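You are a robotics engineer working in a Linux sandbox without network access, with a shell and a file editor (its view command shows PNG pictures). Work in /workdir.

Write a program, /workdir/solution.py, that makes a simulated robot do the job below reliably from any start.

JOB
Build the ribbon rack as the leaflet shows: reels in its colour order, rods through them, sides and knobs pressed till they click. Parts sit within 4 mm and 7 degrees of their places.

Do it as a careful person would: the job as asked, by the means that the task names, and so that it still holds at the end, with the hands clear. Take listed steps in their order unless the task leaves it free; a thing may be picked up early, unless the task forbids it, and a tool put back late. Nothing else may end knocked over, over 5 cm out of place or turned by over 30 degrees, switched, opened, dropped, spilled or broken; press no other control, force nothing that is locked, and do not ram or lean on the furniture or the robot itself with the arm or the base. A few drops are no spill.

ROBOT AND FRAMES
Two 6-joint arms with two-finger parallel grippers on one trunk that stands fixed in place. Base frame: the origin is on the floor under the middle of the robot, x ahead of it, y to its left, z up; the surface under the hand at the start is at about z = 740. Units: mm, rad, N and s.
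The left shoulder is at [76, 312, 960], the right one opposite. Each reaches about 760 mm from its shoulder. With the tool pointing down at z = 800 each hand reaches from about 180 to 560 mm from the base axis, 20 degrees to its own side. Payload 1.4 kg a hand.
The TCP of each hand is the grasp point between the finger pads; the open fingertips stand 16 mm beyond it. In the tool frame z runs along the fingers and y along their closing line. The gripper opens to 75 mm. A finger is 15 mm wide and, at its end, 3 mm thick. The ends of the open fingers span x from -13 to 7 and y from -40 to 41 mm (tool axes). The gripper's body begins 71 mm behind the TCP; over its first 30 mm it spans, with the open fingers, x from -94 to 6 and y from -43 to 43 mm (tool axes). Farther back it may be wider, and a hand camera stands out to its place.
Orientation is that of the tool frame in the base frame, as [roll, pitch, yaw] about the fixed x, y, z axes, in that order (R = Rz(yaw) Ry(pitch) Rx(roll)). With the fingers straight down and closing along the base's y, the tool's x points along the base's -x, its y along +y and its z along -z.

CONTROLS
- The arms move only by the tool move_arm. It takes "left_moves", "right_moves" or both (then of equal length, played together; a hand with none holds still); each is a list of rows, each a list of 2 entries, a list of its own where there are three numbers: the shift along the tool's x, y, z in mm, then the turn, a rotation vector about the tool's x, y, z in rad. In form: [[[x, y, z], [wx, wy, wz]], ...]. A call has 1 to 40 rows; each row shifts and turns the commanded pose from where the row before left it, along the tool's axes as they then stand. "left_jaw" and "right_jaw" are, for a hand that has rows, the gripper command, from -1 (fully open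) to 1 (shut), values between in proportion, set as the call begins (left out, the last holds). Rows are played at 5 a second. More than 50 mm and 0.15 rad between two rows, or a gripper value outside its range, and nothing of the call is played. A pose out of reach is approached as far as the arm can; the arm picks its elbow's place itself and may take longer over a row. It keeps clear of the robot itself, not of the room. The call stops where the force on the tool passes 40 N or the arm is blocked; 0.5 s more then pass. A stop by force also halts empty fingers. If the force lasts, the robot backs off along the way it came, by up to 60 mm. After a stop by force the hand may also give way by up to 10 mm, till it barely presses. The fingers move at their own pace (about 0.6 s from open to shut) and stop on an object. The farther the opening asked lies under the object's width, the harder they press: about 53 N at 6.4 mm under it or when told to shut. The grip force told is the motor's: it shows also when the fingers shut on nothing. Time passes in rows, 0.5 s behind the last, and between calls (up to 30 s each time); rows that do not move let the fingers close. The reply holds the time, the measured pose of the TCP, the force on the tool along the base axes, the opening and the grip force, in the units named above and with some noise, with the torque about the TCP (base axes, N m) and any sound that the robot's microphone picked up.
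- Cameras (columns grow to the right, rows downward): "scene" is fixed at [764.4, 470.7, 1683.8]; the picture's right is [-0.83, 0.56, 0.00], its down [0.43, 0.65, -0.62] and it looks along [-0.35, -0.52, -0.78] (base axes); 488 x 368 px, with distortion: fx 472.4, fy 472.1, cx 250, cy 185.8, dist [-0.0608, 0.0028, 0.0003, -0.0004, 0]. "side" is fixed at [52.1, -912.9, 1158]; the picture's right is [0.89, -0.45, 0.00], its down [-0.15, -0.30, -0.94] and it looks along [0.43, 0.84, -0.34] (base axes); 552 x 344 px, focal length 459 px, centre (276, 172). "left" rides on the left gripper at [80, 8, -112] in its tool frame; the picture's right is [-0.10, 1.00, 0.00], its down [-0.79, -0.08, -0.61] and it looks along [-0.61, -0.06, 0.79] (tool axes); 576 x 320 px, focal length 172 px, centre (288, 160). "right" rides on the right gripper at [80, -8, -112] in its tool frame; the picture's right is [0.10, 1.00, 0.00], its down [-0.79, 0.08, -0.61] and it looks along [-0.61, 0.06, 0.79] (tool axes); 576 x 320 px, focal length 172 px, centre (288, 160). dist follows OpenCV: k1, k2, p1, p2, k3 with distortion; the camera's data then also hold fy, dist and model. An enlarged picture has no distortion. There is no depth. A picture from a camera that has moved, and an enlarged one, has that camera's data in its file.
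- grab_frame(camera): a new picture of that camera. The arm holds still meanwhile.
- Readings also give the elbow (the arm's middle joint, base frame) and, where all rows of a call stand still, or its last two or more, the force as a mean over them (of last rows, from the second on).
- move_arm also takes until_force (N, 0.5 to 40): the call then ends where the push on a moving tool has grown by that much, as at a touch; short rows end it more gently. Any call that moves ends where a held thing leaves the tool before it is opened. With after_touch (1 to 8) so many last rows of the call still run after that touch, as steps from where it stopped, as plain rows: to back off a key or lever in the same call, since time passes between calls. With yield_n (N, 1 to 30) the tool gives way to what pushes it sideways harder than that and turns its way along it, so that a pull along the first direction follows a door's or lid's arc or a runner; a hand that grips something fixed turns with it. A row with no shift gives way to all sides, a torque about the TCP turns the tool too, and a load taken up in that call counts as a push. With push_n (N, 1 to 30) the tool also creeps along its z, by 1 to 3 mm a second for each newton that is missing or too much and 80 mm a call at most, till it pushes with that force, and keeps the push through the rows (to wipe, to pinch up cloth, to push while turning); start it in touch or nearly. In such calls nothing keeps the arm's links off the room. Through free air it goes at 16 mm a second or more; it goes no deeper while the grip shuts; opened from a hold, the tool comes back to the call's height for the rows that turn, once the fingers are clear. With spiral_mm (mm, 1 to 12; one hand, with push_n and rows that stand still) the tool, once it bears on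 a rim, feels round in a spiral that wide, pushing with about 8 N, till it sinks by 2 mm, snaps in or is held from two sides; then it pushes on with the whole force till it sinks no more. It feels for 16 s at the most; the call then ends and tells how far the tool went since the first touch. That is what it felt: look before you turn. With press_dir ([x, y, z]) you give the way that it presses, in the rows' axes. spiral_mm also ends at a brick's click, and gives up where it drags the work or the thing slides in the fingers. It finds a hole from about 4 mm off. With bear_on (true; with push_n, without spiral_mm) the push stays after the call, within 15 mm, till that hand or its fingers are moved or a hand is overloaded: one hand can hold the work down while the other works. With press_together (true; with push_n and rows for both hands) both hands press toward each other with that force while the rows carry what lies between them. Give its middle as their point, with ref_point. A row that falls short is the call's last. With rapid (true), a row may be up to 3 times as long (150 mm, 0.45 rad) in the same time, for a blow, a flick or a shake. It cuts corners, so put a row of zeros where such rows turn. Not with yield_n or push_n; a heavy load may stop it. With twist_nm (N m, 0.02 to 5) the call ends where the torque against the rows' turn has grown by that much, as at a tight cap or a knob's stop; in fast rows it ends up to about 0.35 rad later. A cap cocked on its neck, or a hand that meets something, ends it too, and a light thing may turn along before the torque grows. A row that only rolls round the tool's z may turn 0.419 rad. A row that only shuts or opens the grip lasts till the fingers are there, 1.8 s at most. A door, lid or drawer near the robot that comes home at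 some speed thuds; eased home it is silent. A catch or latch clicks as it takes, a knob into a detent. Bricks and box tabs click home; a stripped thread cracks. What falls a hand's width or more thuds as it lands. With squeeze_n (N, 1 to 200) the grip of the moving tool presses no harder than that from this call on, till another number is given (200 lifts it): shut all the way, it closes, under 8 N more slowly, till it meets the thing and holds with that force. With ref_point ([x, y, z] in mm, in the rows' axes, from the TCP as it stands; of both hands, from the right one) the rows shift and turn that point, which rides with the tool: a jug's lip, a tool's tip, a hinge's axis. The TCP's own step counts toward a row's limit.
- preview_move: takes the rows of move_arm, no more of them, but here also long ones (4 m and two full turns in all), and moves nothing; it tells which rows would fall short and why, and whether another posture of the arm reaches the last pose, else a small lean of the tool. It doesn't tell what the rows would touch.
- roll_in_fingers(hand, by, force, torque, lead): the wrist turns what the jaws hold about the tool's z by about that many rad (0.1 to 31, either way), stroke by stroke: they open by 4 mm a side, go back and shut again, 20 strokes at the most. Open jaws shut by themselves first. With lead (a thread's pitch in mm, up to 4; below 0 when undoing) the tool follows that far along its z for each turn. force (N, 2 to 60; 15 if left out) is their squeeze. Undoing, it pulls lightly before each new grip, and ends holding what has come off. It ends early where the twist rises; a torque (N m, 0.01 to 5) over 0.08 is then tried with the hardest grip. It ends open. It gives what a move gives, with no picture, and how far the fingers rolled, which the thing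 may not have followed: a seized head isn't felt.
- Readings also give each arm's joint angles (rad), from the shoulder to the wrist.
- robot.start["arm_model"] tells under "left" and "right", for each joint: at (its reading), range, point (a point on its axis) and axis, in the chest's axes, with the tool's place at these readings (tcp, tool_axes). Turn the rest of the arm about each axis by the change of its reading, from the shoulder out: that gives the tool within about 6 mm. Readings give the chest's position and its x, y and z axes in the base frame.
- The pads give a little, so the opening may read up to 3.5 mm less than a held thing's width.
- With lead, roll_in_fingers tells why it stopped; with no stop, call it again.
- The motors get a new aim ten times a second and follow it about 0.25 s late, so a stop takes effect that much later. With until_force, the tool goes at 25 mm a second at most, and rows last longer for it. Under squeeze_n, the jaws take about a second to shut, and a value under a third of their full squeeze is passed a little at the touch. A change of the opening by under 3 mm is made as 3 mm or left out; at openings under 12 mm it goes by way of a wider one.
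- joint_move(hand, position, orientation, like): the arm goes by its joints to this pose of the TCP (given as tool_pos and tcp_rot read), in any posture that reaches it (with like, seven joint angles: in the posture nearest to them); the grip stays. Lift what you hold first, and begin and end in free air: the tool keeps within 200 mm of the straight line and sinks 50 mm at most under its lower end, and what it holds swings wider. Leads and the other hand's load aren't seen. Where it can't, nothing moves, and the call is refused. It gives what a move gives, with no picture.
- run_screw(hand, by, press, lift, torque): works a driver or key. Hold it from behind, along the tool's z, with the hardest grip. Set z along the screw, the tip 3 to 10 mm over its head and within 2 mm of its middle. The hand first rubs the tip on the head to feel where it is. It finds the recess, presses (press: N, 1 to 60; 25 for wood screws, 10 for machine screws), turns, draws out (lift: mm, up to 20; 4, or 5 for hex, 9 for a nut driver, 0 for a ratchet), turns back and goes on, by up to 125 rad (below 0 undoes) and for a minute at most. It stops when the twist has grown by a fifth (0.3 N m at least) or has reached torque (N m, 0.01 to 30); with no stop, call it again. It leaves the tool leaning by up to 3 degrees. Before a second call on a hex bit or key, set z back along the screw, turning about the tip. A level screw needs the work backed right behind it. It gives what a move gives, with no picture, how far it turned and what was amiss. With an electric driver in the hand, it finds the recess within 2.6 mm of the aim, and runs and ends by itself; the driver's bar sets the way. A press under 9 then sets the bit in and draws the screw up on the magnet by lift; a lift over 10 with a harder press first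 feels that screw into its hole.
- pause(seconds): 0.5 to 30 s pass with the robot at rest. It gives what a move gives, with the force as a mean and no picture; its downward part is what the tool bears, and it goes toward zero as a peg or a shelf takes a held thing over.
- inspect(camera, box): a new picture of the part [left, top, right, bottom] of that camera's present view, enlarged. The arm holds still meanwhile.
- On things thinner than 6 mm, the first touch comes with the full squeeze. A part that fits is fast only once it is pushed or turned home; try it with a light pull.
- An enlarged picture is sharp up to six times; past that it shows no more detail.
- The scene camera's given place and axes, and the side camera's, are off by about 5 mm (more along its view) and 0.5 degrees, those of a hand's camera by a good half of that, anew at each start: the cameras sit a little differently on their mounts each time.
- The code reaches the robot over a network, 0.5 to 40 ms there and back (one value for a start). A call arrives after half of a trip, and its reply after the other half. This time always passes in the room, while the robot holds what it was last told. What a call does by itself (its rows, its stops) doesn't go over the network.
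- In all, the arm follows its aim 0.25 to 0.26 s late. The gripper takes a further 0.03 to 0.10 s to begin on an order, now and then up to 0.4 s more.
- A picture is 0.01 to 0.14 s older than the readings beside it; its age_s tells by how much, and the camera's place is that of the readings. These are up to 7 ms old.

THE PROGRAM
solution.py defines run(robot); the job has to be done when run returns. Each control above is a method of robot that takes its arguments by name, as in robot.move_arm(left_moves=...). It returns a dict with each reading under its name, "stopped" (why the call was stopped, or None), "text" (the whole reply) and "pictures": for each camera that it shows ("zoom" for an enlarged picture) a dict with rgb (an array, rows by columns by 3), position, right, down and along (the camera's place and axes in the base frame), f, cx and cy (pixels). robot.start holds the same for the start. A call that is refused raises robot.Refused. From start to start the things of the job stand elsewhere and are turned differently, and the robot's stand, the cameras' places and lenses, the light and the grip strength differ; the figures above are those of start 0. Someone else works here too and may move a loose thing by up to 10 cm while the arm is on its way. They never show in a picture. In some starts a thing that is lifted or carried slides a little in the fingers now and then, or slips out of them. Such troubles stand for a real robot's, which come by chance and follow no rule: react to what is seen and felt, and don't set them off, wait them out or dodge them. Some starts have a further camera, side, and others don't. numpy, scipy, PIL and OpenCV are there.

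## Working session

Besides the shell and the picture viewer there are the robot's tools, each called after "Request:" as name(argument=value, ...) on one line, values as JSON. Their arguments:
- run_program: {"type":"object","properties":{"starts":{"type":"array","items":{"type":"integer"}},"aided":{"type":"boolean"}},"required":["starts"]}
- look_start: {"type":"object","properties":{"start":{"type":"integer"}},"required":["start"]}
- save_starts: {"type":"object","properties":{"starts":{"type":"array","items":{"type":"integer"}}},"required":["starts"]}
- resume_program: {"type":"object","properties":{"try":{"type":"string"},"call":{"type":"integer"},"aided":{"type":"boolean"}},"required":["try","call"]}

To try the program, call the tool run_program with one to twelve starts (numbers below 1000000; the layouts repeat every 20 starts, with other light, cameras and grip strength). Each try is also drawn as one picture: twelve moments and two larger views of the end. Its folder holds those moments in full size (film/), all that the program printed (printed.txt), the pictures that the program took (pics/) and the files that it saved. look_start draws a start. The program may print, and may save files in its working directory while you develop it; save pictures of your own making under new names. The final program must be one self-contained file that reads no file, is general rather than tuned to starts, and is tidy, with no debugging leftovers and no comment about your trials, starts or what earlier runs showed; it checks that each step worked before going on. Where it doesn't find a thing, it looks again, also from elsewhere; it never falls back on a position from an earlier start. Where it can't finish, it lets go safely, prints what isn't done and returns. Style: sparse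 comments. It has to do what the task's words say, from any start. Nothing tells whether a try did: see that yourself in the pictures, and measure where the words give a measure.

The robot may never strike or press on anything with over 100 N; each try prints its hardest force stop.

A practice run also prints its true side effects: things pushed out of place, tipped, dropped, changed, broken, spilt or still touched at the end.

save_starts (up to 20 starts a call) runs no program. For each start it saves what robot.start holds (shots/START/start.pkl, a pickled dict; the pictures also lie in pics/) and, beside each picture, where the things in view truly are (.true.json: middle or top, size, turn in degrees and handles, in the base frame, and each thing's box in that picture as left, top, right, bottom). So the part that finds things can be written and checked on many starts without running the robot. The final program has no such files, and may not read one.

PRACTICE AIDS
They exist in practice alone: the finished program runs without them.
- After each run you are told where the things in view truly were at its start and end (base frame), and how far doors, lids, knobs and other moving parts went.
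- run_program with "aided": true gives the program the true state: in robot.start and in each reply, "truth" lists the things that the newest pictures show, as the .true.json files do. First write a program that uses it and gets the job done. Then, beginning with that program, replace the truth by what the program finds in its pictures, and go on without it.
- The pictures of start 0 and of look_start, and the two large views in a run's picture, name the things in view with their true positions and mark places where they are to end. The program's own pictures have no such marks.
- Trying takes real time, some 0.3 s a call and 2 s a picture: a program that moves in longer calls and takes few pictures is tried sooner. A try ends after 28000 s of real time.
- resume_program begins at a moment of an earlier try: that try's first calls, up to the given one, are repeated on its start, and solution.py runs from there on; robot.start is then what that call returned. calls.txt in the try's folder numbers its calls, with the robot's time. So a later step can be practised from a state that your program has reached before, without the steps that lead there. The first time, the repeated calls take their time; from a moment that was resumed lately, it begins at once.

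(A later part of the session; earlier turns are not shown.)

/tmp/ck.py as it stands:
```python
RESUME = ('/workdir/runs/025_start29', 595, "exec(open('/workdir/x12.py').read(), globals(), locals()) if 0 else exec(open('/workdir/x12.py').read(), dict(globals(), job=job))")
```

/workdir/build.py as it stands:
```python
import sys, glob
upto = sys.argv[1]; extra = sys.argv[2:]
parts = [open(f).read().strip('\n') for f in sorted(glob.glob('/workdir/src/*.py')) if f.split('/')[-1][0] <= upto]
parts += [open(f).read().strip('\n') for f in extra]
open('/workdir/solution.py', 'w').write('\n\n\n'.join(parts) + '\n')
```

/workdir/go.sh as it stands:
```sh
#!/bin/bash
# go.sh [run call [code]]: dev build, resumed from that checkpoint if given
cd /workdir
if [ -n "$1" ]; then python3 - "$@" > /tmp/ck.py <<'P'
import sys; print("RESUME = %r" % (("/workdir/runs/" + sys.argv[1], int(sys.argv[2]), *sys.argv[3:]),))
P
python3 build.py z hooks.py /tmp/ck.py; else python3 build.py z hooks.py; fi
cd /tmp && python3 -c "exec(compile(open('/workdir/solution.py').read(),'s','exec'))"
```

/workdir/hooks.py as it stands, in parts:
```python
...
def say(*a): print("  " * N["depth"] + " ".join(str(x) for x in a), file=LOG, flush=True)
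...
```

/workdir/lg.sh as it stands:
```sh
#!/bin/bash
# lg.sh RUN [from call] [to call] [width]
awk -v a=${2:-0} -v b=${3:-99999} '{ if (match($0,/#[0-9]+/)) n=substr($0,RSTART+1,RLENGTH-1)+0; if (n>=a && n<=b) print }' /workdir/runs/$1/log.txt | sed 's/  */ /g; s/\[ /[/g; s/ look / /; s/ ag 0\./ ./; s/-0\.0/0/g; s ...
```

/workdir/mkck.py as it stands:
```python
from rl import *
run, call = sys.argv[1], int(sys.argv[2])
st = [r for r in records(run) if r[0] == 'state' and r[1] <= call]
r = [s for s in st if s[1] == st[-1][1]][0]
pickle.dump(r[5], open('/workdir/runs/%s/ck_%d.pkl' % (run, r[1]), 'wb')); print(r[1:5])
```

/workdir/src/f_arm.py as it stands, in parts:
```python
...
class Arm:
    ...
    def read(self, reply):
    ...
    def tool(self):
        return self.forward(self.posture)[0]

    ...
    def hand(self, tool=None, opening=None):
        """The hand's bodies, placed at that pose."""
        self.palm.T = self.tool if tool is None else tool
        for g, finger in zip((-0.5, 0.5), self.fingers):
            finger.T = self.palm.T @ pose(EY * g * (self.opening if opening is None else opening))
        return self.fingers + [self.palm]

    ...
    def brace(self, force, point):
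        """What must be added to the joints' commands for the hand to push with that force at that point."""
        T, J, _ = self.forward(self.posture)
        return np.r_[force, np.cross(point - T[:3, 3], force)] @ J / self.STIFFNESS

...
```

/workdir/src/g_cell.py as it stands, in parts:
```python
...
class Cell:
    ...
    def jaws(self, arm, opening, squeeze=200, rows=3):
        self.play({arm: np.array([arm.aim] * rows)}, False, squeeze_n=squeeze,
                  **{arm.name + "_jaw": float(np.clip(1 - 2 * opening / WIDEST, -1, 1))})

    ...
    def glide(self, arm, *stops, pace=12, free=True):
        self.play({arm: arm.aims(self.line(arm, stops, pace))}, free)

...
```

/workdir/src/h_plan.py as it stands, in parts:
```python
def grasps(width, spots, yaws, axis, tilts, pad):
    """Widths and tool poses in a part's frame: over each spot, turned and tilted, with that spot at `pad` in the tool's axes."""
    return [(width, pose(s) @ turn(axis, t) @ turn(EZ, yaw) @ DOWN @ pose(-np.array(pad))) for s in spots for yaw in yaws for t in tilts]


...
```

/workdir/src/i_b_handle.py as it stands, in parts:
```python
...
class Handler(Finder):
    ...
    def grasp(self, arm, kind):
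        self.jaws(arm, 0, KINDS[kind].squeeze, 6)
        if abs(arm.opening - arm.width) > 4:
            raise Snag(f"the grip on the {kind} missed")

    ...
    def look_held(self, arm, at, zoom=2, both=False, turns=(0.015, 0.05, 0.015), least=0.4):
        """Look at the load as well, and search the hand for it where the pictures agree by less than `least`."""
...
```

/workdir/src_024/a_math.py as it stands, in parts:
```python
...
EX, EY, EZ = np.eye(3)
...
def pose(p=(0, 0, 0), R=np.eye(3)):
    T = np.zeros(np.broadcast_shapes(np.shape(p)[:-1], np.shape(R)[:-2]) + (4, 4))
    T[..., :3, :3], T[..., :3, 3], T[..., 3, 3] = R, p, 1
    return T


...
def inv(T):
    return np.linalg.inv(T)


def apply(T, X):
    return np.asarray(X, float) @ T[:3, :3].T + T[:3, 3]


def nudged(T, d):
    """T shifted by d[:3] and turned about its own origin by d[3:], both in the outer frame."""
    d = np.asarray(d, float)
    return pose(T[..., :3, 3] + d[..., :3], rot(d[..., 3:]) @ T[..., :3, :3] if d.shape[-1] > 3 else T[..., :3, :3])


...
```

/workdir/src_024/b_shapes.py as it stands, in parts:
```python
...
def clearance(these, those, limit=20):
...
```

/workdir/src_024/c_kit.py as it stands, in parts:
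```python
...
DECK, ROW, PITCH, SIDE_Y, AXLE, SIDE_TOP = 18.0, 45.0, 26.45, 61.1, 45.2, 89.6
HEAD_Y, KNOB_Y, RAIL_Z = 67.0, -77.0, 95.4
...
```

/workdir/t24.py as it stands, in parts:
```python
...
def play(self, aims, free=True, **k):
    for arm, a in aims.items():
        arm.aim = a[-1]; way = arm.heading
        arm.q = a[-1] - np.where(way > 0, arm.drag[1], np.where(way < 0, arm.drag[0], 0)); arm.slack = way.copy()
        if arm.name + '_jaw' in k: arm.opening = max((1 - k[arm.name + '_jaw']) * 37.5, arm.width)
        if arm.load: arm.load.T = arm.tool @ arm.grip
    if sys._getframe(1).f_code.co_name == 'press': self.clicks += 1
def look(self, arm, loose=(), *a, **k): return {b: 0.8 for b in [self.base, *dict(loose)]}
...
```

```bash
cd /workdir && cat > x12.py <<'E'
L, R = job.arms
part = R.load; place = job.places[part]; head = pose((place[0, 3], HEAD_Y, AXLE))
job.look_held(R, part.at, 3)
def ramp(levels, stop=True):
    way = job.base.T[:3, 1]
    pushes = {R: (way, part.at), L: (-way, apply(job.base.T, head[:3, 3]))}
    free = {a: a.aim for a in pushes}; newton = {a: a.brace(*p) for a, p in pushes.items()}
    job.clicks = 0
    try:
        for f in levels:
            job.play({a: np.array([free[a] + f * newton[a]]) for a in pushes}, False)
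            say(f, "t", N["t"], *["%s F %s at %s off %s" % (a.name, a.force, a.tool[:3, 3], 1000 * (a.aim - a.q)) for a in pushes])
            if job.clicks and stop: break
    except Snag as e:
        say("SNAG", e)
    for _ in range(2): job.play({a: np.linspace(a.aim, a.q, 3)[1:] for a in pushes}, False)
    job.look_held(R, part.at, 3)
T = part.T
job.jaws(R, 30)
job.glide(R, nudged(R.tool, -12 * EY), pace=3, free=False)
job.glide(R, nudged(R.tool, 5 * EY), pace=3, free=False)
job.grasp(R, "knob")
R.grip = inv(R.tool) @ T
job.look_held(R, part.at, 3)
say("R", R.tool[:3, 3], R.grip[:3, 3])
ramp(range(3, 34, 3))
if not job.clicks:
    job.jaws(L, 30)
    job.glide(L, nudged(L.tool, 12 * EY), pace=3, free=False)
    job.glide(L, nudged(L.tool, -6 * EY), pace=3, free=False)
    job.grasp(L, "rod")
    say("L", L.tool[:3, 3])
    ramp(range(3, 34, 3))
E
./go.sh 025_start29 595 "exec(open('/workdir/x12.py').read(), dict(globals(), job=job))"
```

```text
(no output)
```

Request:
resume_program(try="025_start29", call=595, aided=true)

```text
start 29: the program ran to its end; ended at 1054 s after 15 calls; force stops 0; side effects: rr side0 is still touched; rr rod1 is still touched; rr knob1 is still touched; picture: runs/027_start29/film.png
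truly, at the start (base frame, mm): rod middle [383.0, 115.0, 769.0], turned -90.0 degrees; rod middle [383.0, -495.0, 769.0], turned -90.0 degrees; red ribbon reel middle [463.0, -355.0, 777.0], turned 180.0 degrees; orange ribbon reel middle [303.0, -25.0, 777.0], turned 180.0 degrees; yellow ribbon reel middle [463.0, 45.0, 777.0], turned 180.0 degrees; green ribbon reel middle [303.0, -425.0, 777.0], turned 180.0 degrees; teal ribbon reel middle [463.0, -25.0, 777.0], turned 180.0 degrees; blue ribbon reel middle [463.0, -425.0, 777.0], turned 180.0 degrees; purple ribbon reel middle [303.0, -355.0, 777.0], turned 180.0 degrees; pink ribbon reel middle [303.0, 45.0, 777.0], turned 180.0 degrees; top rail middle [493.0, -190.0, 764.0], turned -90.0 degrees; rack side middle [383.0, 185.0, 798.0], turned -90.0 degrees; rod knob middle [383.0, 10.0, 761.0], turned 0.0 degrees; rack side middle [383.0, -565.0, 798.0], turned -90.0 degrees; rod knob middle [383.0, -390.0, 761.0], turned 0.0 degrees; rack base middle [344.0, -190.0, 763.0], turned -90.0 degrees
truly, at the end (base frame, mm): rod middle [393.0, -190.0, 794.0], turned -180.0 degrees; rod middle [304.0, -190.0, 794.0], turned -179.0 degrees; red ribbon reel middle [304.0, -151.0, 796.0], turned -180.0 degrees; orange ribbon reel middle [302.0, -177.0, 795.0], turned -180.0 degrees; yellow ribbon reel middle [303.0, -206.0, 795.0], turned -180.0 degrees; green ribbon reel middle [303.0, -232.0, 796.0], turned -180.0 degrees; teal ribbon reel middle [393.0, -152.0, 796.0], turned 180.0 degrees; blue ribbon reel middle [393.0, -179.0, 796.0], turned -180.0 degrees; purple ribbon reel middle [394.0, -206.0, 796.0], turned -180.0 degrees; pink ribbon reel middle [394.0, -230.0, 796.0], turned -180.0 degrees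; top rail middle [493.0, -190.0, 764.0], turned -90.0 degrees; rack side middle [348.0, -131.0, 803.0], turned -90.0 degrees; rod knob middle [383.0, 10.0, 761.0], turned 0.0 degrees; rack side middle [349.0, -252.0, 803.0], turned -89.0 degrees; rod knob middle [304.0, -269.0, 794.0], turned 0.0 degrees; rack base middle [345.0, -192.0, 763.0], turned -90.0 degrees
```

```bash
cd /workdir; cut -c1-260 runs/027_start29/log.txt | grep -v "stops so far: .$"
```

```text
#596 look r p1 ag 0.67 d1.1 b0.70 | 0.50 [-43.8 -82.1  46.0] r [-0.3  0.1] slip -0.0 err [ 0.4  2.6 -2.0]
glide x1 miss [ 0.4  1.3 -1.6] [ 0.4  0.1 -0.2]
glide x1 miss [ 1.7 -0.0  0.5] [ 0.1 -0.0 -0.2]
jaws r 20.4
#601 look r p2 ag 0.70 d1.1 b0.74 | 0.62 [-43.2 -81.9  45.7] r [0.1 0.0] slip -0.4 err [-0.0  2.4 -1.7]
R [-40.5 -92.9  54.4] [-0.8 -0.1 14.0]
3 t 1047.9 right F [ 4.6 -7.0 -1.6] at [-40.6 -92.7  54.5] off [ 16.5 -28.5  16.0 -20.3 -64.8   9.4] left F [-2.6 10.6  4.2] at [-45.4  83.4  55.1] off [ 15.6  15.8 -23.4 -89.7 -12.9   4.2]
6 t 1048.6 right F [ 4.4 -8.6 -1.1] at [-40.4 -91.9  54.7] off [  24.3  -27.2   19.3   -5.6 -107.2    9.5] left F [-2.1 12.3  3.6] at [-45.5  82.9  55.3] off [  23.8   11.5  -34.7 -139.8  -34.4    2.7]
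9 t 1049.3 right F [  6.1 -13.4   0.2] at [-41.2 -91.4  55.3] off [  33.6  -22.0   18.5   12.2 -149.7    9.7] left F [-2.4 13.5  4.3] at [-45.5  82.2  55.7] off [  32.1    7.1  -46.1 -188.8  -55.2    1.0]
12 t 1050.0 right F [  5.8 -15.9  -1.2] at [-41.0 -90.8  55.3] off [  41.4  -20.3   21.2   28.0 -192.7    9.4] left F [-5.0 20.4  2.9] at [-45.5  81.3  56.2] off [  39.9    1.9  -56.9 -238.6  -77.3    1.4]
15 t 1050.8 right F [  4.2 -17.1  -0.1] at [-40.9 -90.3  55.5] off [  50.1  -18.3   23.9   43.1 -234.9    9.6] left F [-2.7 19.0  5.7] at [-45.4  80.6  56.6] off [  48.1   -2.5  -68.2 -287.6  -98.8   -0.3]
#607 move_arm heard: snap
18 t 1051.5 right F [  4.6 -21.5  -0.6] at [-41.1 -88.9  55.9] off [  56.5  -15.8   26.1   57.7 -275.7    7.7] left F [-2.0 20.8  1.5] at [-45.5  79.7  57.1] off [  56.2   -6.8  -79.6 -336.2 -119.2   -0.2]
#610 look r p3 ag 0.73 d2.2 b0.75 | 0.62 [-43.4 -80.9  46.0] r [-0.2  0.1] slip 0.3 err [ 0.1  2.5 -2.0]
END took 100 cpu 5 {'inspect': 9, 'move_arm': 87} 1053.7 610 []
```

```bash
cd /workdir && python3 - <<'E'
s = open('x12.py').read()
s = s[:s.index("T = part.T")] + '''
T = part.T
job.jaws(R, 30)
job.glide(R, nudged(R.tool, -12 * EY), pace=3, free=False)
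job.glide(R, nudged(R.tool, 5 * EY), pace=3, free=False)
job.grasp(R, "knob")
R.grip = inv(R.tool) @ T
for spot, tilt in ((12, 45), (12, 60)):
    hold = job.base.T @ head @ grasps(21.8, [(0, spot, 0)], [-90], EX, [-tilt], (0, 0, 14))[0][1]
    job.jaws(L, 32)
    job.glide(L, nudged(hold, (0, 12, 12)), pace=6)
    job.look(L, at=apply(job.base.T, head[:3, 3]), zoom=2)
    job.glide(L, hold, pace=4, free=False)
    job.grasp(L, "rod")
    say("L", L.tool[:3, 3], clearance(L.hand()[:2], [job.parts["left side"]], 20))
    ramp(range(3, 34, 3), False)
'''
open('x12.py', 'w').write(s)
E
```

```text
(no output)
```

Request:
resume_program(try="025_start29", call=595, aided=true)

```text
start 29: the program ran to its end; ended at 1087 s after 44 calls; force stops 0; side effects: rr rod1 is still touched; rr knob1 is still touched; picture: runs/028_start29/film.png
truly, at the start (base frame, mm): rod middle [383.0, 115.0, 769.0], turned -90.0 degrees; rod middle [383.0, -495.0, 769.0], turned -90.0 degrees; red ribbon reel middle [463.0, -355.0, 777.0], turned 180.0 degrees; orange ribbon reel middle [303.0, -25.0, 777.0], turned 180.0 degrees; yellow ribbon reel middle [463.0, 45.0, 777.0], turned 180.0 degrees; green ribbon reel middle [303.0, -425.0, 777.0], turned 180.0 degrees; teal ribbon reel middle [463.0, -25.0, 777.0], turned 180.0 degrees; blue ribbon reel middle [463.0, -425.0, 777.0], turned 180.0 degrees; purple ribbon reel middle [303.0, -355.0, 777.0], turned 180.0 degrees; pink ribbon reel middle [303.0, 45.0, 777.0], turned 180.0 degrees; top rail middle [493.0, -190.0, 764.0], turned -90.0 degrees; rack side middle [383.0, 185.0, 798.0], turned -90.0 degrees; rod knob middle [383.0, 10.0, 761.0], turned 0.0 degrees; rack side middle [383.0, -565.0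, 798.0], turned -90.0 degrees; rod knob middle [383.0, -390.0, 761.0], turned 0.0 degrees; rack base middle [344.0, -190.0, 763.0], turned -90.0 degrees
truly, at the end (base frame, mm): rod middle [393.0, -190.0, 794.0], turned -180.0 degrees; rod middle [303.0, -190.0, 795.0], turned -179.0 degrees; red ribbon reel middle [304.0, -151.0, 795.0], turned 179.0 degrees; orange ribbon reel middle [302.0, -178.0, 795.0], turned -180.0 degrees; yellow ribbon reel middle [303.0, -206.0, 795.0], turned -180.0 degrees; green ribbon reel middle [303.0, -233.0, 796.0], turned -180.0 degrees; teal ribbon reel middle [393.0, -152.0, 796.0], turned 180.0 degrees; blue ribbon reel middle [393.0, -179.0, 796.0], turned -180.0 degrees; purple ribbon reel middle [394.0, -206.0, 796.0], turned -180.0 degrees; pink ribbon reel middle [394.0, -230.0, 796.0], turned -180.0 degrees; top rail middle [493.0, -190.0, 764.0], turned -90.0 degrees; rack side middle [348.0, -131.0, 803.0], turned -90.0 degrees; rod knob middle [383.0, 10.0, 761.0], turned 0.0 degrees; rack side middle [349.0, -253.0, 803.0], turned -89.0 degrees; rod knob middle [304.0, -270.0, 794.0], turned 1.0 degrees; rack base middle [345.0, -192.0, 763.0], turned -90.0 degrees
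```

```bash
cd /workdir; cut -c1-260 runs/028_start29/log.txt | grep -v "stops so far: .$"
```

```text
#596 look r p1 ag 0.66 d1.1 b0.70 | 0.50 [-43.8 -82.1  46.0] r [-0.3  0.1] slip -0.0 err [ 0.4  2.6 -2.0]
glide x1 miss [-0.2  1.9 -1.4] [ 0.4  0.2 -0.1]
glide x1 miss [ 1.5 -0.0  0.0] [ 0.1  0.1 -0.2]
jaws r 20.4
glide x1 miss [ 3.2 -3.1 -0.9] [-0.2  0.1  0.1]
#603 look l p2 ag 0.58 d1.2 b0.54 | base [-0.6 -1.0  0.0] r [0.0 0.0 0.4]
glide x1 miss [-0.2 -0.5  0.2] [-0.2 -0.0 -0.0]
jaws l 20.4
L [-47.2  87.7  55.4] 7.109509303305481
3 t 1055.3 right F [ 6.7 -7.3 -0.8] at [-40.2 -91.6  53.8] off [ 15.5 -28.0  13.2 -15.2 -63.6  11.7] left F [-4.4 10.7  3.4] at [-46.9  87.1  55.9] off [ 17.4  17.4 -29.2 -75.2  -8.0  12.1]
6 t 1056.0 right F [  6.0 -11.3  -0.8] at [-40.2 -91.1  54.0] off [  23.2  -24.3   14.6    0.8 -107.4   11.7] left F [-4.7 13.2  3.1] at [-47.0  86.2  56.3] off [  25.1   13.3  -41.0 -123.1  -30.6   11.8]
9 t 1056.8 right F [  2.7 -11.8  -0.0] at [-40.1 -90.7  54.3] off [  31.8  -21.9   17.3   15.0 -150.5   12.0] left F [-2.8 15.4  3.3] at [-47.0  85.9  56.5] off [  34.0    8.9  -52.1 -173.2  -51.3   10.1]
12 t 1057.5 right F [  3.5 -14.9   0.3] at [-39.9 -90.2  54.4] off [  39.9  -20.2   20.0   30.2 -193.5   12.1] left F [-2.1 16.0  2.8] at [-47.0  85.0  57.0] off [  42.0    4.1  -63.7 -220.9  -74.0    8.2]
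15 t 1058.2 right F [  3.1 -17.4   0.1] at [-39.7 -89.6  54.6] off [  48.7  -19.1   23.4   43.0 -235.5   10.9] left F [-4.8 22.4  2.4] at [-47.1  84.1  57.5] off [  50.0   -0.7  -74.0 -270.9  -95.9    8.0]
#611 move_arm heard: snap
18 t 1059.0 right F [  3.7 -19.7  -0.9] at [-39.9 -88.8  54.8] off [  55.9  -17.0   25.5   56.8 -278.2   10.9] left F [-4.2 25.4  1.9] at [-47.0  82.8  58.3] off [  57.9   -5.4  -85.0 -317.4 -117.6    7.1]
21 t 1059.7 right F [  4.0 -22.6   0.1] at [-39.8 -88.2  55.0] off [  65.1  -15.8   28.5   71.1 -319.5   10.2] left F [-3.6 27.7  1.9] at [-47.3  81.9  58.7] off [  65.3  -10.4  -96.1 -366.4 -140.5    5.2]
24 t 1060.4 right F [  3.2 -26.3  -0.0] at [-39.8 -87.7  55.0] off [  72.9  -14.6   31.6   85.2 -363.6   10.5] left F [-5.0 30.8  2.7] at [-47.0  81.4  59.1] off [  74.1  -15.0 -107.8 -415.2 -162.6    5.0]
27 t 1061.1 right F [  4.5 -30.0  -0.0] at [-39.8 -87.3  55.2] off [  81.6  -12.9   34.3  100.5 -406.3   10.6] left F [-4.4 32.7  1.6] at [-46.8  80.6  59.6] off [  82.5  -19.9 -118.5 -463.5 -185.1    2.8]
#615 move_arm stops so far: 1|stopped in row 1 (left hand): the arm was blocked; the commanded pose is now the measured one
SNAG a move was cut short: stopped in row 1 (left hand): the arm was blocked; the commanded pose is now the measured one
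#620 look r p3 ag 0.66 d1.7 b0.67 | 0.61 [-43.3 -80.9  45.6] r [ 0.2 -0.1] slip -0.5 err [ 0.9  2.7 -1.6]
glide x1 miss [-0.5 -0.2 -2.4] [0.0 0.1 0.5]
#623 look l p4 ag 0.51 d2.1 b0.48 | base [-0.2 -1.3  0.0] r [0.0 0.0 0.5]
glide x1 miss [-0.8  0.6  0.1] [-0.2  0.2 -0.2]
jaws l 20.4
L [-46.2  90.1  52.0] 8.08941937366274
3 t 1076.3 right F [ 0.9 -3.3 -0.3] at [-40.7 -91.8  53.8] off [  7.5   1.5   3.7  12.4 -44.6   0.1] left F [-3.5 10.9  4.1] at [-45.9  89.7  52.4] off [ 18.7  16.4 -29.0 -60.2  -1.0  12.0]
6 t 1077.1 right F [ 1.4 -6.2  0.3] at [-40.7 -91.8  53.8] off [ 15.9   3.0   6.7  25.8 -87.5   0.1] left F [-2.7 13.4  4.7] at [-46.3  89.1  52.8] off [ 26.2  12.0 -39.8 -97.4 -16.2  11.9]
9 t 1077.8 right F [-0.4 -9.1 -0.6] at [-40.5 -91.5  53.9] off [  24.7    4.4    9.8   39.6 -129.9    0.1] left F [-4.5 16.9  5.0] at [-46.2  88.6  53.2] off [  34.7    7.2  -50.7 -133.7  -31.2   10.1]
12 t 1078.6 right F [  2.6 -12.0  -0.9] at [-40.4 -91.3  54.0] off [  33.4    5.6   13.3   53.7 -173.2   -0.2] left F [-3.6 19.7  3.8] at [-46.1  88.1  53.6] off [  43.0    2.8  -61.2 -170.8  -45.9   10.1]
15 t 1079.4 right F [ -1.9 -13.5   0.0] at [-40.3 -91.0  54.2] off [  42.3    6.8   16.3   67.6 -215.9   -0.3] left F [-4.5 22.1  5.5] at [-46.1  87.2  54.3] off [  51.2   -2.0  -70.7 -208.3  -60.5    8.4]
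18 t 1080.1 right F [  1.2 -15.7  -1.1] at [-40.1 -90.7  54.3] off [  49.7    8.4   19.5   81.1 -259.2   -0.3] left F [-2.0 23.3  3.8] at [-46.3  86.7  54.7] off [  59.1   -6.4  -81.5 -245.6  -76.5    7.6]
21 t 1080.8 right F [  0.4 -18.7   0.3] at [-40.0 -90.5  54.4] off [  58.4    9.8   22.5   94.8 -302.9   -0.1] left F [-3.6 27.0  2.6] at [-46.6  86.2  54.9] off [  66.9  -10.3  -92.2 -283.8  -91.1    7.5]
24 t 1081.5 right F [  2.1 -21.0  -0.0] at [-39.8 -90.0  54.6] off [  67.6   11.1   25.6  108.8 -344.7   -2.1] left F [-3.3 29.1  3.7] at [-46.4  85.6  55.5] off [  75.5  -15.1 -103.0 -319.1 -106.0    7.5]
27 t 1082.2 right F [  0.8 -24.2   0.1] at [-39.7 -89.5  54.7] off [  75.5   12.5   28.8  122.7 -387.7   -2.3] left F [-3.3 31.1  4.2] at [-46.2  84.7  56.2] off [  83.5  -20.7 -112.3 -356.6 -121.5    5.8]
30 t 1083.0 right F [ -0.5 -27.5  -0.0] at [-39.6 -89.1  54.8] off [  84.0   13.7   31.9  136.5 -431.1   -2.4] left F [-2.7 33.6  3.0] at [-46.3  84.4  56.5] off [  91.9  -24.8 -123.0 -394.6 -136.5    4.1]
33 t 1083.7 right F [  0.8 -29.5  -0.9] at [-39.5 -88.5  55.0] off [  91.9   15.2   35.2  150.4 -474.1   -3.5] left F [-3.2 35.6  4.4] at [-46.4  83.6  57.1] off [  99.7  -29.3 -133.9 -429.8 -151.9    3.9]
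#639 look r p5 ag 0.70 d1.4 b0.70 | 0.55 [-43.9 -79.4  45.0] r [0.1 0.6] slip -0.2
END took 315 cpu 8 {'inspect': 9, 'move_arm': 290, 'joint_move': 9} 1086.5 639 []
```

```bash
cd /workdir && ./lg.sh 025_start29 474 524 190 | grep -v "stops so far"; ./lg.sh 025_start31 545 622 190 | grep -v "stops so far: .$" | grep -v push
```

```text
#474 t756 install right knob
 #475 t756 pick right knob right cost 10.2 w22 z[0 0.3 -1] rest [70 152.9]
 #479 r p138 .76 d0.9 b0.88 | 0.76 [35.1 -199.8 10.8] r [0 0.6]
 #481 r p139 .72 d0.6 b0.92 | 0.66 [35.1 -199.8 10.8] r [0 0.5]
 settle x1 miss [0.4 -0.3 -0.3] [-0.1 -0.1 0]
 #485 r p140 .67 d0.2 b0.85 | 0.57 [34 -199.9 10.2] r [-0.6 0.2] slip 0.6
 #486 t784 put_down right
 #488 r p141 .76 d0.8 b0.74 | 0.60 [66.4 151.3 43.4] r [0.1 -89.7] slip -0.2
 #490 r p142 .76 d1.2 b0.82 | 0.57 [72.9 154.5 22.8] r [-0.5 89.5] slip -0.2
 settle x1 miss [0.1 -1.1 -2] [0.1 0.3 -0.1]
 #493 r p143 .72 d0.4 b0.83 | 0.60 [73 154 10.6] r [-0.5 89.4] slip -0.3
 #496 r p144 .75 d1.1 b0.67 | 0.78 [71.7 154.2 10.7] r [0.3 -89.2]
 #496 t801 pick right knob right cost 6.5 w22 z[0.7 0 -0.7] rest None
 #499 r p145 .73 d1.4 b0.81 | 0.82 [71.3 154.2 10.5] r [-0.1 -89.5]
 #501 r p146 .63 d0.6 b0.69 | 0.75 [72.1 154.2 10.4] r [0.2 -89.6]
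 settle x1 miss [-0.5 0.3 -0.2] [-0.1 0 -0.1]
 #505 r p147 .63 d0.6 b0.80 | 0.78 [72.8 154.6 10.2] r [-0.3 89.7] slip 0
 #507 l p148 .80 d0.9 b0.84
 #507 t816 set_knob right
 #509 r p149 .69 d1.5 b0.87 | 0.61 [-45 -123.9 66.1] r [0.6 0.2] slip -0.1
 #511 r p150 .73 d0.8 b0.71 | 0.52 [-45 -108.1 44.2] r [0 0.2] slip -0.1
 #514 l p151 .60 d1.5 b0.59
 #516 l p152 .61 d0.3 b0.57 | base [-1.1 -0.6 0] r [0 0 -0.5] err [2.1 0.6 0]
 #519 r p153 .67 d0.4 b0.88 | 0.24 [-45.2 -106.8 43.1] r [-0.1 0.3] slip -0.2
 #519 t844 find_in_hand right
 refit 0.42 [-46.4 -105.9 42.2] [0.2 0.1] 2 views
 refit 0.57 [-47.4 -104.7 39.8] [-16.3 6.1] 2 views
 slid p154 .07 [1.9 -0.1 1.2]
 #524 r p155 .73 d0.2 b0.88 | 0.63 [-46.6 -105.9 40.8] r [-16.7 6.4] slip -0.1
 SNAG the right hand cannot get there
#524 t844 recover
 #545 t864 pick left knob right cost 8.6 w22 z[0 0.3 -1] rest [35 152.9]
 #549 r p162 .70 d1 b0.60 | 0.74 [35.2 200 10.8] r [0 0.1]
 #551 r p163 .70 d0.8 b0.60 | 0.68 [35.1 199.9 10.8] r [0 0.5]
 settle x2 miss [-0.5 0.4 -0.2] [0 0.2 0.2]
 #556 r p164 .64 d0.6 b0.60 | 0.55 [37.6 199.5 10.1] r [-0.3 -0.2] slip 0.6
 #557 t896 put_down right
 #559 r p165 .68 d1.2 b0.75 | 0.57 [34.2 154.5 35.4] r [-0.3 -89.4] slip -0.2 | base [-0.2 -0.6 0] r [0 0 -0.1]
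 #561 r p166 .68 d0.4 b0.79 | 0.55 [36.2 154.7 23.1] r [-0.4 89.4] slip -0.2
 settle x1 miss [0.4 0.1 0] [0 -0.4 0]
 #564 r p167 .65 d0.5 b0.77 | 0.60 [34.9 154.4 9.4] r [0 -89.9] slip 0
 #567 r p168 .71 d1 b0.74 | 0.77 [34.8 154.8 10.7] r [-0.3 89.1]
 #567 t911 pick left knob right cost 4.9 w22 z[0.7 0 -0.7] rest None
 #570 r p169 .62 d1.7 b0.70 | 0.84 [34.8 154.8 10.5] r [0.2 89]
 #572 r p170 .59 d0.7 b0.69 | 0.83 [35.7 154.9 10.6] r [-0.2 -89.3]
 settle x2 miss [-0.5 0.1 -0.4] [-0.2 0.2 0.4]
 #577 r p171 .53 d0.9 b0.70 | 0.67 [35.4 157.4 10.3] r [0.1 -88.5] slip -0.3
 #579 l p172 .77 d1.3 b0.85
 #579 t928 set_knob right
 #581 r p173 .62 d1.4 b0.70 | 0.63 [42.4 -123.4 67.1] r [0.7 -0.5] slip 0.2 err [1.9 -1.2 -1.1]
 #583 r p174 .66 d1 b0.67 | 0.44 [47.1 -108.4 44.4] r [-0.7 -0.3] slip 0.5 | base [0.3 -0.1 0] r [0 0 0.2]
 #586 l p175 .71 d1.1 b0.65
 #588 l p176 .66 d0.8 b0.71
 #591 r p177 .64 d0.2 b0.67 | 0.42 [45.8 -107.7 42.4] r [-1 -0.3] slip 0.2 | base [0.4 -0.2 0] r [0 0 0.2]
 settle x2 miss [0.3 -0.2 0.4] [-0.2 -0.2 -0.1]
 #594 r p178 .63 d0.3 b0.66 | 0.59 [45.2 -96.9 45.9] r [0.2 0.1] slip -0.4
 #596 r p179 .62 d2 b0.78 | 0.29 [45.3 -88.9 46.3] r [0.2 0.1] slip -0.3 err [1.1 1.7 -1.3]
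 #596 t963 find_in_hand right
 refit 0.49 [45.9 -88.6 45.6] [0.5 0.3] 2 views
 refit 0.79 [45.9 -86.3 42.6] [-18.1 0.1] 2 views
 slid p180 .23 [1.2 -0.7 1.7]
 #601 r p181 .66 d0.9 b0.82 | 0.44 [45.1 -87.3 43.7] r [-18.5 -0.1] slip 0
 #603 r p182 .61 d2.3 b0.91 | 0.80 [46.5 -78.3 40.4] r [-1.8 0.2] slip 0 err [1 -4.2 1.6]
 #603 t970 press
 #608 move_arm stops so far: 1|stopped in row 3 (left hand): the arm was blocked (hand on something outside); the commanded pose is now the measured one
 #614 r p183 .65 d1.5 b0.84 | 0.87 [47.3 -98.8 47.9] r [-0.4 -1.6] slip 0.1 err [0.6 -4.8 2.1]
 SNAG the right hand cannot get there
#614 t984 recover
#620 t992 install left knob
 #622 l p184 .70 d2.3 b0.65
 #622 t992 set_knob right
```

```bash
cd /workdir && cat src/d_vision.py src/b_shapes.py
```

```text
HUE = np.array([[0.4, 0.4, 0.4], [1.5, 0, -1.5], [-1, 2, -1]], np.float32).T


class Eye:
    """A camera pose (x right, y down, z along) that several pictures may share."""

    def __init__(self, T):
        self.T = T


class View:
    def __init__(self, picture, eye):
        self.eye, self.f = eye, float(picture["f"])
        self.centre = np.array([picture["cx"], picture["cy"]], float) - 0.5
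        rgb = np.ascontiguousarray(picture["rgb"][..., :3])
        if picture.get("dist") is not None:
            K = np.array([[self.f, 0, self.centre[0]], [0, picture.get("fy", self.f), self.centre[1]], [0, 0, 1]])
            flat = K.copy()
            flat[1, 1] = self.f
            rgb = cv2.undistort(rgb, K, np.array(picture["dist"], float), None, flat)
        self.rgb = rgb
        self.size = np.array(rgb.shape[1::-1])
        self.tone = cv2.GaussianBlur(tone(rgb), (0, 0), 0.7)

    def project(self, X):
        C = apply(inv(self.eye.T), X)
        return self.centre + self.f * C[..., :2] / np.maximum(C[..., 2:], 1.0), C[..., 2]

    def rays(self, uv):
        d = (np.asarray(uv, float) - self.centre) / self.f
        return np.concatenate([d, np.ones(d.shape[:-1] + (1,))], -1) @ self.eye.T[:3, :3].T

    def inside(self, uv, margin=0):
        return ((uv >= margin) & (uv <= self.size - 1 - margin)).all(-1)


def tone(rgb):
    return np.log(np.asarray(rgb, np.float32) + 25)


def camera_pose(picture):
    R = np.column_stack([picture[k] for k in ("right", "down", "along")])
    return pose(picture["position"], Rotation.from_matrix(R).as_matrix())


def cast(bodies, origin, rays):
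    """First hit of each ray: its depth, the solid's running number and its shaded colour."""
    depth, which = np.full(len(rays), np.inf), np.full(len(rays), -1)
    colour = np.zeros((len(rays), 3))
    length = np.linalg.norm(rays, axis=1)
    k = -1
    for body in bodies:
        R = body.T[:3, :3]
        o, d = (origin - body.at) @ R, rays @ R
        mids = np.array([s.mid for s in body.solids]) - o
        reach = np.array([s.reach for s in body.solids])
        slack = (mids ** 2).sum(1) - reach ** 2
        near = (mids @ d.T >= np.sqrt(np.maximum(slack, 0))[:, None] * length) | (slack < 0)[:, None]
        for s, mask in zip(body.solids, near):
            k += 1
            i = np.flatnonzero(mask)
            if not len(i):
                continue
            slope = d[i] @ s.normals.T + 1e-12
            t = (s.offsets - s.normals @ o) / slope
            entering = np.where(slope < 0, t, -np.inf)
            face = entering.argmax(1)
            enter = entering[np.arange(len(i)), face]
            hit = (enter < np.where(slope > 0, t, np.inf).min(1)) & (enter > 0) & (enter < depth[i])
            i, up = i[hit], s.normals[face[hit]] @ R[2]
            depth[i], which[i] = enter[hit], k
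            colour[i] = s.colour * (0.68 + 0.32 * up[:, None])
    return depth, which, colour


class Edges:
    """Visible points of the model's edges in one view, with the change of colour expected across each.

    An edge is `faint` where like colours meet, so that only the light tells which side is the brighter.
    """

    def __init__(self, view, bodies, wanted, spacing=7.0, grid=True):
        self.view, self.bodies = view, bodies
        eye = view.eye.T[:3, 3]
        parts, k = [], -1
        for b, body in enumerate(bodies):
            local = apply(inv(body.T), eye)
            for s in body.solids:
                k += 1
                if body not in wanted or not s.edges:
                    continue
                uv, z = view.project(apply(body.T, s.mid))
                if z < -s.reach or (z > 2 * s.reach and not view.inside(uv, -2.5 * view.f * s.reach / z)):
                    continue
                P, D = s.outline(local, max(1.0, spacing * max(norm(local - s.mid), 80) / view.f))
                parts.append((P, D, np.full(len(P), b), np.full(len(P), k), np.zeros(len(P), bool)))
            if body.name == "mat" and body in wanted and grid:
                P, D = grid_marks()
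                first = k + 1 - len(body.solids)
                parts.append((P, D, np.full(len(P), b), np.full(len(P), first), np.ones(len(P), bool)))
        parts.append((np.zeros((0, 3)), np.zeros((0, 3)), np.zeros(0, int), np.zeros(0, int), np.zeros(0, bool)))
        self.P, self.D, self.body, self.solid, self.ridge = (np.concatenate(c) for c in zip(*parts))
        X, D = self.world()
        self.uv, z = view.project(X)
        t = view.project(X + 0.1 * D)[0] - self.uv
        self.tangent = unit(t)
        self.normal = self.tangent[:, ::-1] * [1, -1]
        self.z = z
        across = np.abs((unit(X - eye) * np.cross(D, EZ)).sum(1))
        fine = view.f / np.maximum(z, 1) * np.sqrt(np.maximum(1 - across ** 2, 0)) > 0.75
        slant = np.linalg.norm(t, axis=1) * 10 * z / view.f
        sparse = slant > np.where(self.ridge, 0.25, 0.05 + 0.2 * (np.arange(len(z)) * 0.618 % 1))
        self.keep((z > 20) & view.inside(self.uv, 4) & sparse & (fine | ~self.ridge))
        wide = np.where(self.ridge, 3.0, 1.1)[:, None] * self.normal
        n = len(self.uv)
        depth, which, colour = cast(bodies, eye, view.rays(np.vstack([self.uv - wide, self.uv + wide])))
        own = (which.reshape(2, n) == self.solid)
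        clear = ((depth.reshape(2, n) > self.z - 2.0 - 6 * self.z / view.f) | (own & ~own.all(0))).all(0)
        change = tone(colour[n:]) - tone(colour[:n])
        self.change = np.where(self.ridge[:, None], 0.1, change)
        self.faint = ~self.ridge & (np.linalg.norm(change, axis=1) < 0.22)
        self.change[self.faint] = 0.25
        inner = self.faint & (np.abs(np.diff(np.minimum(depth, 1e5).reshape(2, n), axis=0)[0]) < 4 + 12 * self.z / view.f)
        outline = own.any(0) & clear & (which.reshape(2, n) >= 0).all(0)
        self.keep(np.where(self.ridge, own.all(0), outline & ~(inner | self.faint & own.all(0))))

    def keep(self, mask):
        for name, value in list(vars(self).items()):
            if isinstance(value, np.ndarray):
                setattr(self, name, value[mask])

    def world(self):
        T = np.array([b.T for b in self.bodies])[self.body]
        return np.einsum("nij,nj->ni", T[:, :3, :3], self.P) + T[:, :3, 3], np.einsum("nij,nj->ni", T[:, :3, :3], self.D)

    def search(self, reach):
        """How well the picture answers at each whole offset along the normals, and the best three spots."""
        n = len(self.uv)
        self.answer = np.zeros((n, 2 * reach + 3))
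        self.spots, self.strength = np.zeros((n, 3)), np.zeros((n, 3))
        if not n:
            return
        offsets = np.arange(-reach - 3, reach + 4)
        line = self.uv[:, None] + offsets[:, None] * self.normal[:, None]
        profile = np.zeros((n, len(offsets), 3))
        for along in (-2.0, -0.7, 0.7, 2.0):
            at = (line + along * self.tangent[:, None]).astype(np.float32)
            profile += cv2.remap(self.view.tone, at[..., 0], at[..., 1], cv2.INTER_LINEAR, borderMode=cv2.BORDER_REPLICATE) / 4
        step = profile[:, 3:-1] - profile[:, 1:-3]
        crest = np.minimum(profile[:, 2:-2] - profile[:, :-4], profile[:, 2:-2] - profile[:, 4:]).mean(2)
        bend = (profile[:, 2:-2] - (profile[:, :-4] + profile[:, 4:]) / 2).mean(2)
        size = np.linalg.norm(self.change, axis=1)[:, None]
        fit = np.einsum("nkc,nc->nk", step, self.change) / size
        fit[self.faint] = np.abs(fit[self.faint])
        alike = np.clip((fit / (np.linalg.norm(step, axis=2) + 1e-6) - 0.45) / 0.35, 0, 1)
        ridge = self.ridge[:, None]
        raw = np.where(ridge, bend, fit)
        self.answer = np.where(ridge, np.clip(crest / 0.035, 0, 1) * (crest < 0.3),
                               np.clip(fit / (0.1 + 0.22 * size), 0, 1) * alike)
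        a, b, c = raw[:, :-2], raw[:, 1:-1], raw[:, 2:]
        peak = np.where((b > a) & (b >= c) & (self.answer[:, 1:-1] > 0.3), self.answer[:, 1:-1] + 0.3 * np.tanh(b), 0)
        best = np.argsort(-peak, axis=1)[:, :3]
        fine = np.arange(-reach, reach + 1) + 0.5 * (a - c) / np.minimum(a - 2 * b + c, -1e-9) * (peak > 0)
        self.spots = np.take_along_axis(fine, best, 1)
        self.strength = np.minimum(np.take_along_axis(peak, best, 1), 1)

    def residuals(self, scale):
        """Distance to the likeliest spot, its weight, and its slope with respect to a shift of the point."""
        X = self.world()[0]
        uv, z = self.view.project(X)
        miss = self.spots - ((uv - self.uv) * self.normal).sum(1)[:, None]
        weight = self.strength / (1 + (miss / scale) ** 2) ** 2
        pick = weight.argmax(1)[:, None]
        flat = (uv - self.view.centre) / self.view.f
        slope = np.column_stack([self.normal, -(self.normal * flat).sum(1)]) * (self.view.f / z)[:, None]
        return X, np.take_along_axis(miss, pick, 1)[:, 0], np.take_along_axis(weight, pick, 1)[:, 0], slope @ self.view.eye.T[:3, :3].T


def grid_marks():
    xs, ys = (np.arange(lo + GRID, hi, GRID) for lo, hi in (MAT_X, MAT_Y))
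    a = [(x, y + k * GRID, 0) for x in xs for y in ys[:-1] for k in (0.3, 0.7)]
    b = [(x + k * GRID, y, 0) for x in xs[:-1] for y in ys for k in (0.3, 0.7)]
    return np.array(a + b), np.array([EY] * len(a) + [EX] * len(b))
class Solid:
    """A convex piece: a box, a cylinder along one axis, or the hull of some points."""

    def __init__(self, lo, hi, colour, axis=None, points=None, edges=True):
        self.lo, self.hi = np.array(lo, float), np.array(hi, float)
        self.mid, self.half = (self.lo + self.hi) / 2, (self.hi - self.lo) / 2
        self.colour, self.axis, self.edges = np.array(colour, float), axis, edges
        self.reach = norm(self.half)
        corners = np.array(list(itertools.product((-1, 1), repeat=3))) * self.half + self.mid
        if axis is not None:
            ring = self._ring(np.arange(24) * np.pi / 12)
            tip = np.eye(3)[axis]
            self.normals = np.vstack([tip, -tip, ring])
            self.offsets = self.normals @ self.mid + np.linalg.norm(self.normals * self.half, axis=1)
            self.points = np.vstack([self.mid + (ring[::2] + s * tip) * self.half for s in (-1, 1)])
            return
        self.points = corners if points is None else np.array(points, float)
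        planes = np.unique(ConvexHull(self.points).equations.round(6), axis=0)
        self.normals, self.offsets = planes[:, :3], -planes[:, 3]
        on = np.abs(self.points @ self.normals.T - self.offsets) < 1e-3
        self.lines = [(self.points[i], self.points[j]) for i, j in itertools.combinations(range(len(on)), 2)
                      if (on[i] & on[j]).sum() >= 2]

    def _ring(self, a):
        ring = np.zeros((len(a), 3))
        ring[:, (self.axis + 1) % 3], ring[:, (self.axis + 2) % 3] = np.cos(a), np.sin(a)
        return ring

    def outline(self, eye, step):
        """Points and tangents along the edges, with a cylinder's limbs as seen from eye."""
        out, lines = [], []
        if self.axis is None:
            lines = self.lines
        else:
            tip, r = np.eye(3)[self.axis], self.half[(self.axis + 1) % 3]
            n = max(12, int(2 * np.pi * r / step))
            a = (np.arange(n) + 0.5) * 2 * np.pi / n
            for s in (-1, 1):
                out.append((self.mid + (self._ring(a) + s * tip) * self.half, self._ring(a + np.pi / 2)))
            e = eye - self.mid
            u, v = e[(self.axis + 1) % 3], e[(self.axis + 2) % 3]
            if np.hypot(u, v) > r:
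                limbs = self._ring(np.arctan2(v, u) + np.array([-1, 1]) * np.arccos(r / np.hypot(u, v)))
                lines = [(self.mid + (w - tip) * self.half, self.mid + (w + tip) * self.half) for w in limbs]
        for a, b in lines:
            length = norm(b - a)
            if length > 0.6 * step:
                n = max(1, int(length / step))
                out.append((a + np.outer((np.arange(n) + 0.5) / n, b - a), np.tile((b - a) / length, (n, 1))))
        if not out:
            return np.zeros((0, 3)), np.zeros((0, 3))
        return np.vstack([o[0] for o in out]), np.vstack([o[1] for o in out])

    def skin(self):
        """Points along the edges, for telling what comes near what."""
        if self.reach > 400:
            return np.zeros((0, 3))
        return np.vstack([self.outline(self.mid + 1e3 * w, 2 + self.reach / 10)[0] for w in
                          ([EZ] if self.axis is None else np.delete(np.eye(3), self.axis, 0))])

    def distance(self, X):
        return (X @ self.normals.T - self.offsets).max(-1)


def box(x, y, z, colour, **kw):
    return Solid(*zip(sorted(x), sorted(y), sorted(z)), colour, **kw)


def cylinder(axis, span, radius, colour, at=(0, 0, 0), **kw):
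    lo, hi = np.array(at, float) - radius, np.array(at, float) + radius
    lo[axis], hi[axis] = sorted(span)
    return Solid(lo, hi, colour, axis=axis, **kw)


def hull(points, colour, **kw):
    return Solid(np.min(points, 0), np.max(points, 0), colour, points=points, **kw)


class Body:
    def __init__(self, name, solids, T, kind=None):
        self.name, self.solids, self.T, self.kind = name, solids, T, kind or name
        self.lo, self.hi = np.array([s.lo for s in solids]), np.array([s.hi for s in solids])
        self.skin = np.vstack([s.skin() for s in solids])
        self.middle = (self.lo.min(0) + self.hi.max(0)) / 2
        self.reach = norm(self.hi.max(0) - self.middle)

    @property
    def at(self):
        return self.T[:3, 3]

    @property
    def centre(self):
        return apply(self.T, self.middle)

    def surface(self, count=130):
        """Points spread evenly over the surface, measured from the middle, with their normals and colours."""
        X = RANDOM.uniform(self.lo.min(0) - 1, self.hi.max(0) + 1, (20000, 3))
        depths = [X @ s.normals.T - s.offsets for s in self.solids]
        outside = np.array([d.max(1) for d in depths])
        rows = np.flatnonzero(np.abs(outside.min(0)) < 0.5)[:count]
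        owners = outside.argmin(0)[rows]
        normals = [self.solids[k].normals[depths[k][i].argmax()] for i, k in zip(rows, owners)]
        return X[rows] - self.middle, np.array(normals), np.array([self.solids[k].colour for k in owners])

    def distance(self, X, limit):
        """Roughly the least distance of the points from the body, if it is under the limit."""
        X = (X - self.at) @ self.T[:3, :3]
        if len(X):
            for i in np.flatnonzero(((X.min(0) < self.hi + limit) & (X.max(0) > self.lo - limit)).all(1)):
                limit = min(limit, self.solids[i].distance(X).min())
        return limit


def clearance(these, those, limit=20):
    for a in these:
        skin = apply(a.T, a.skin)
        for b in those:
            if norm(a.centre - b.centre) < a.reach + b.reach + limit:
                limit = b.distance(skin, limit)
                limit = a.distance(apply(b.T, b.skin), limit)
    return limit
```

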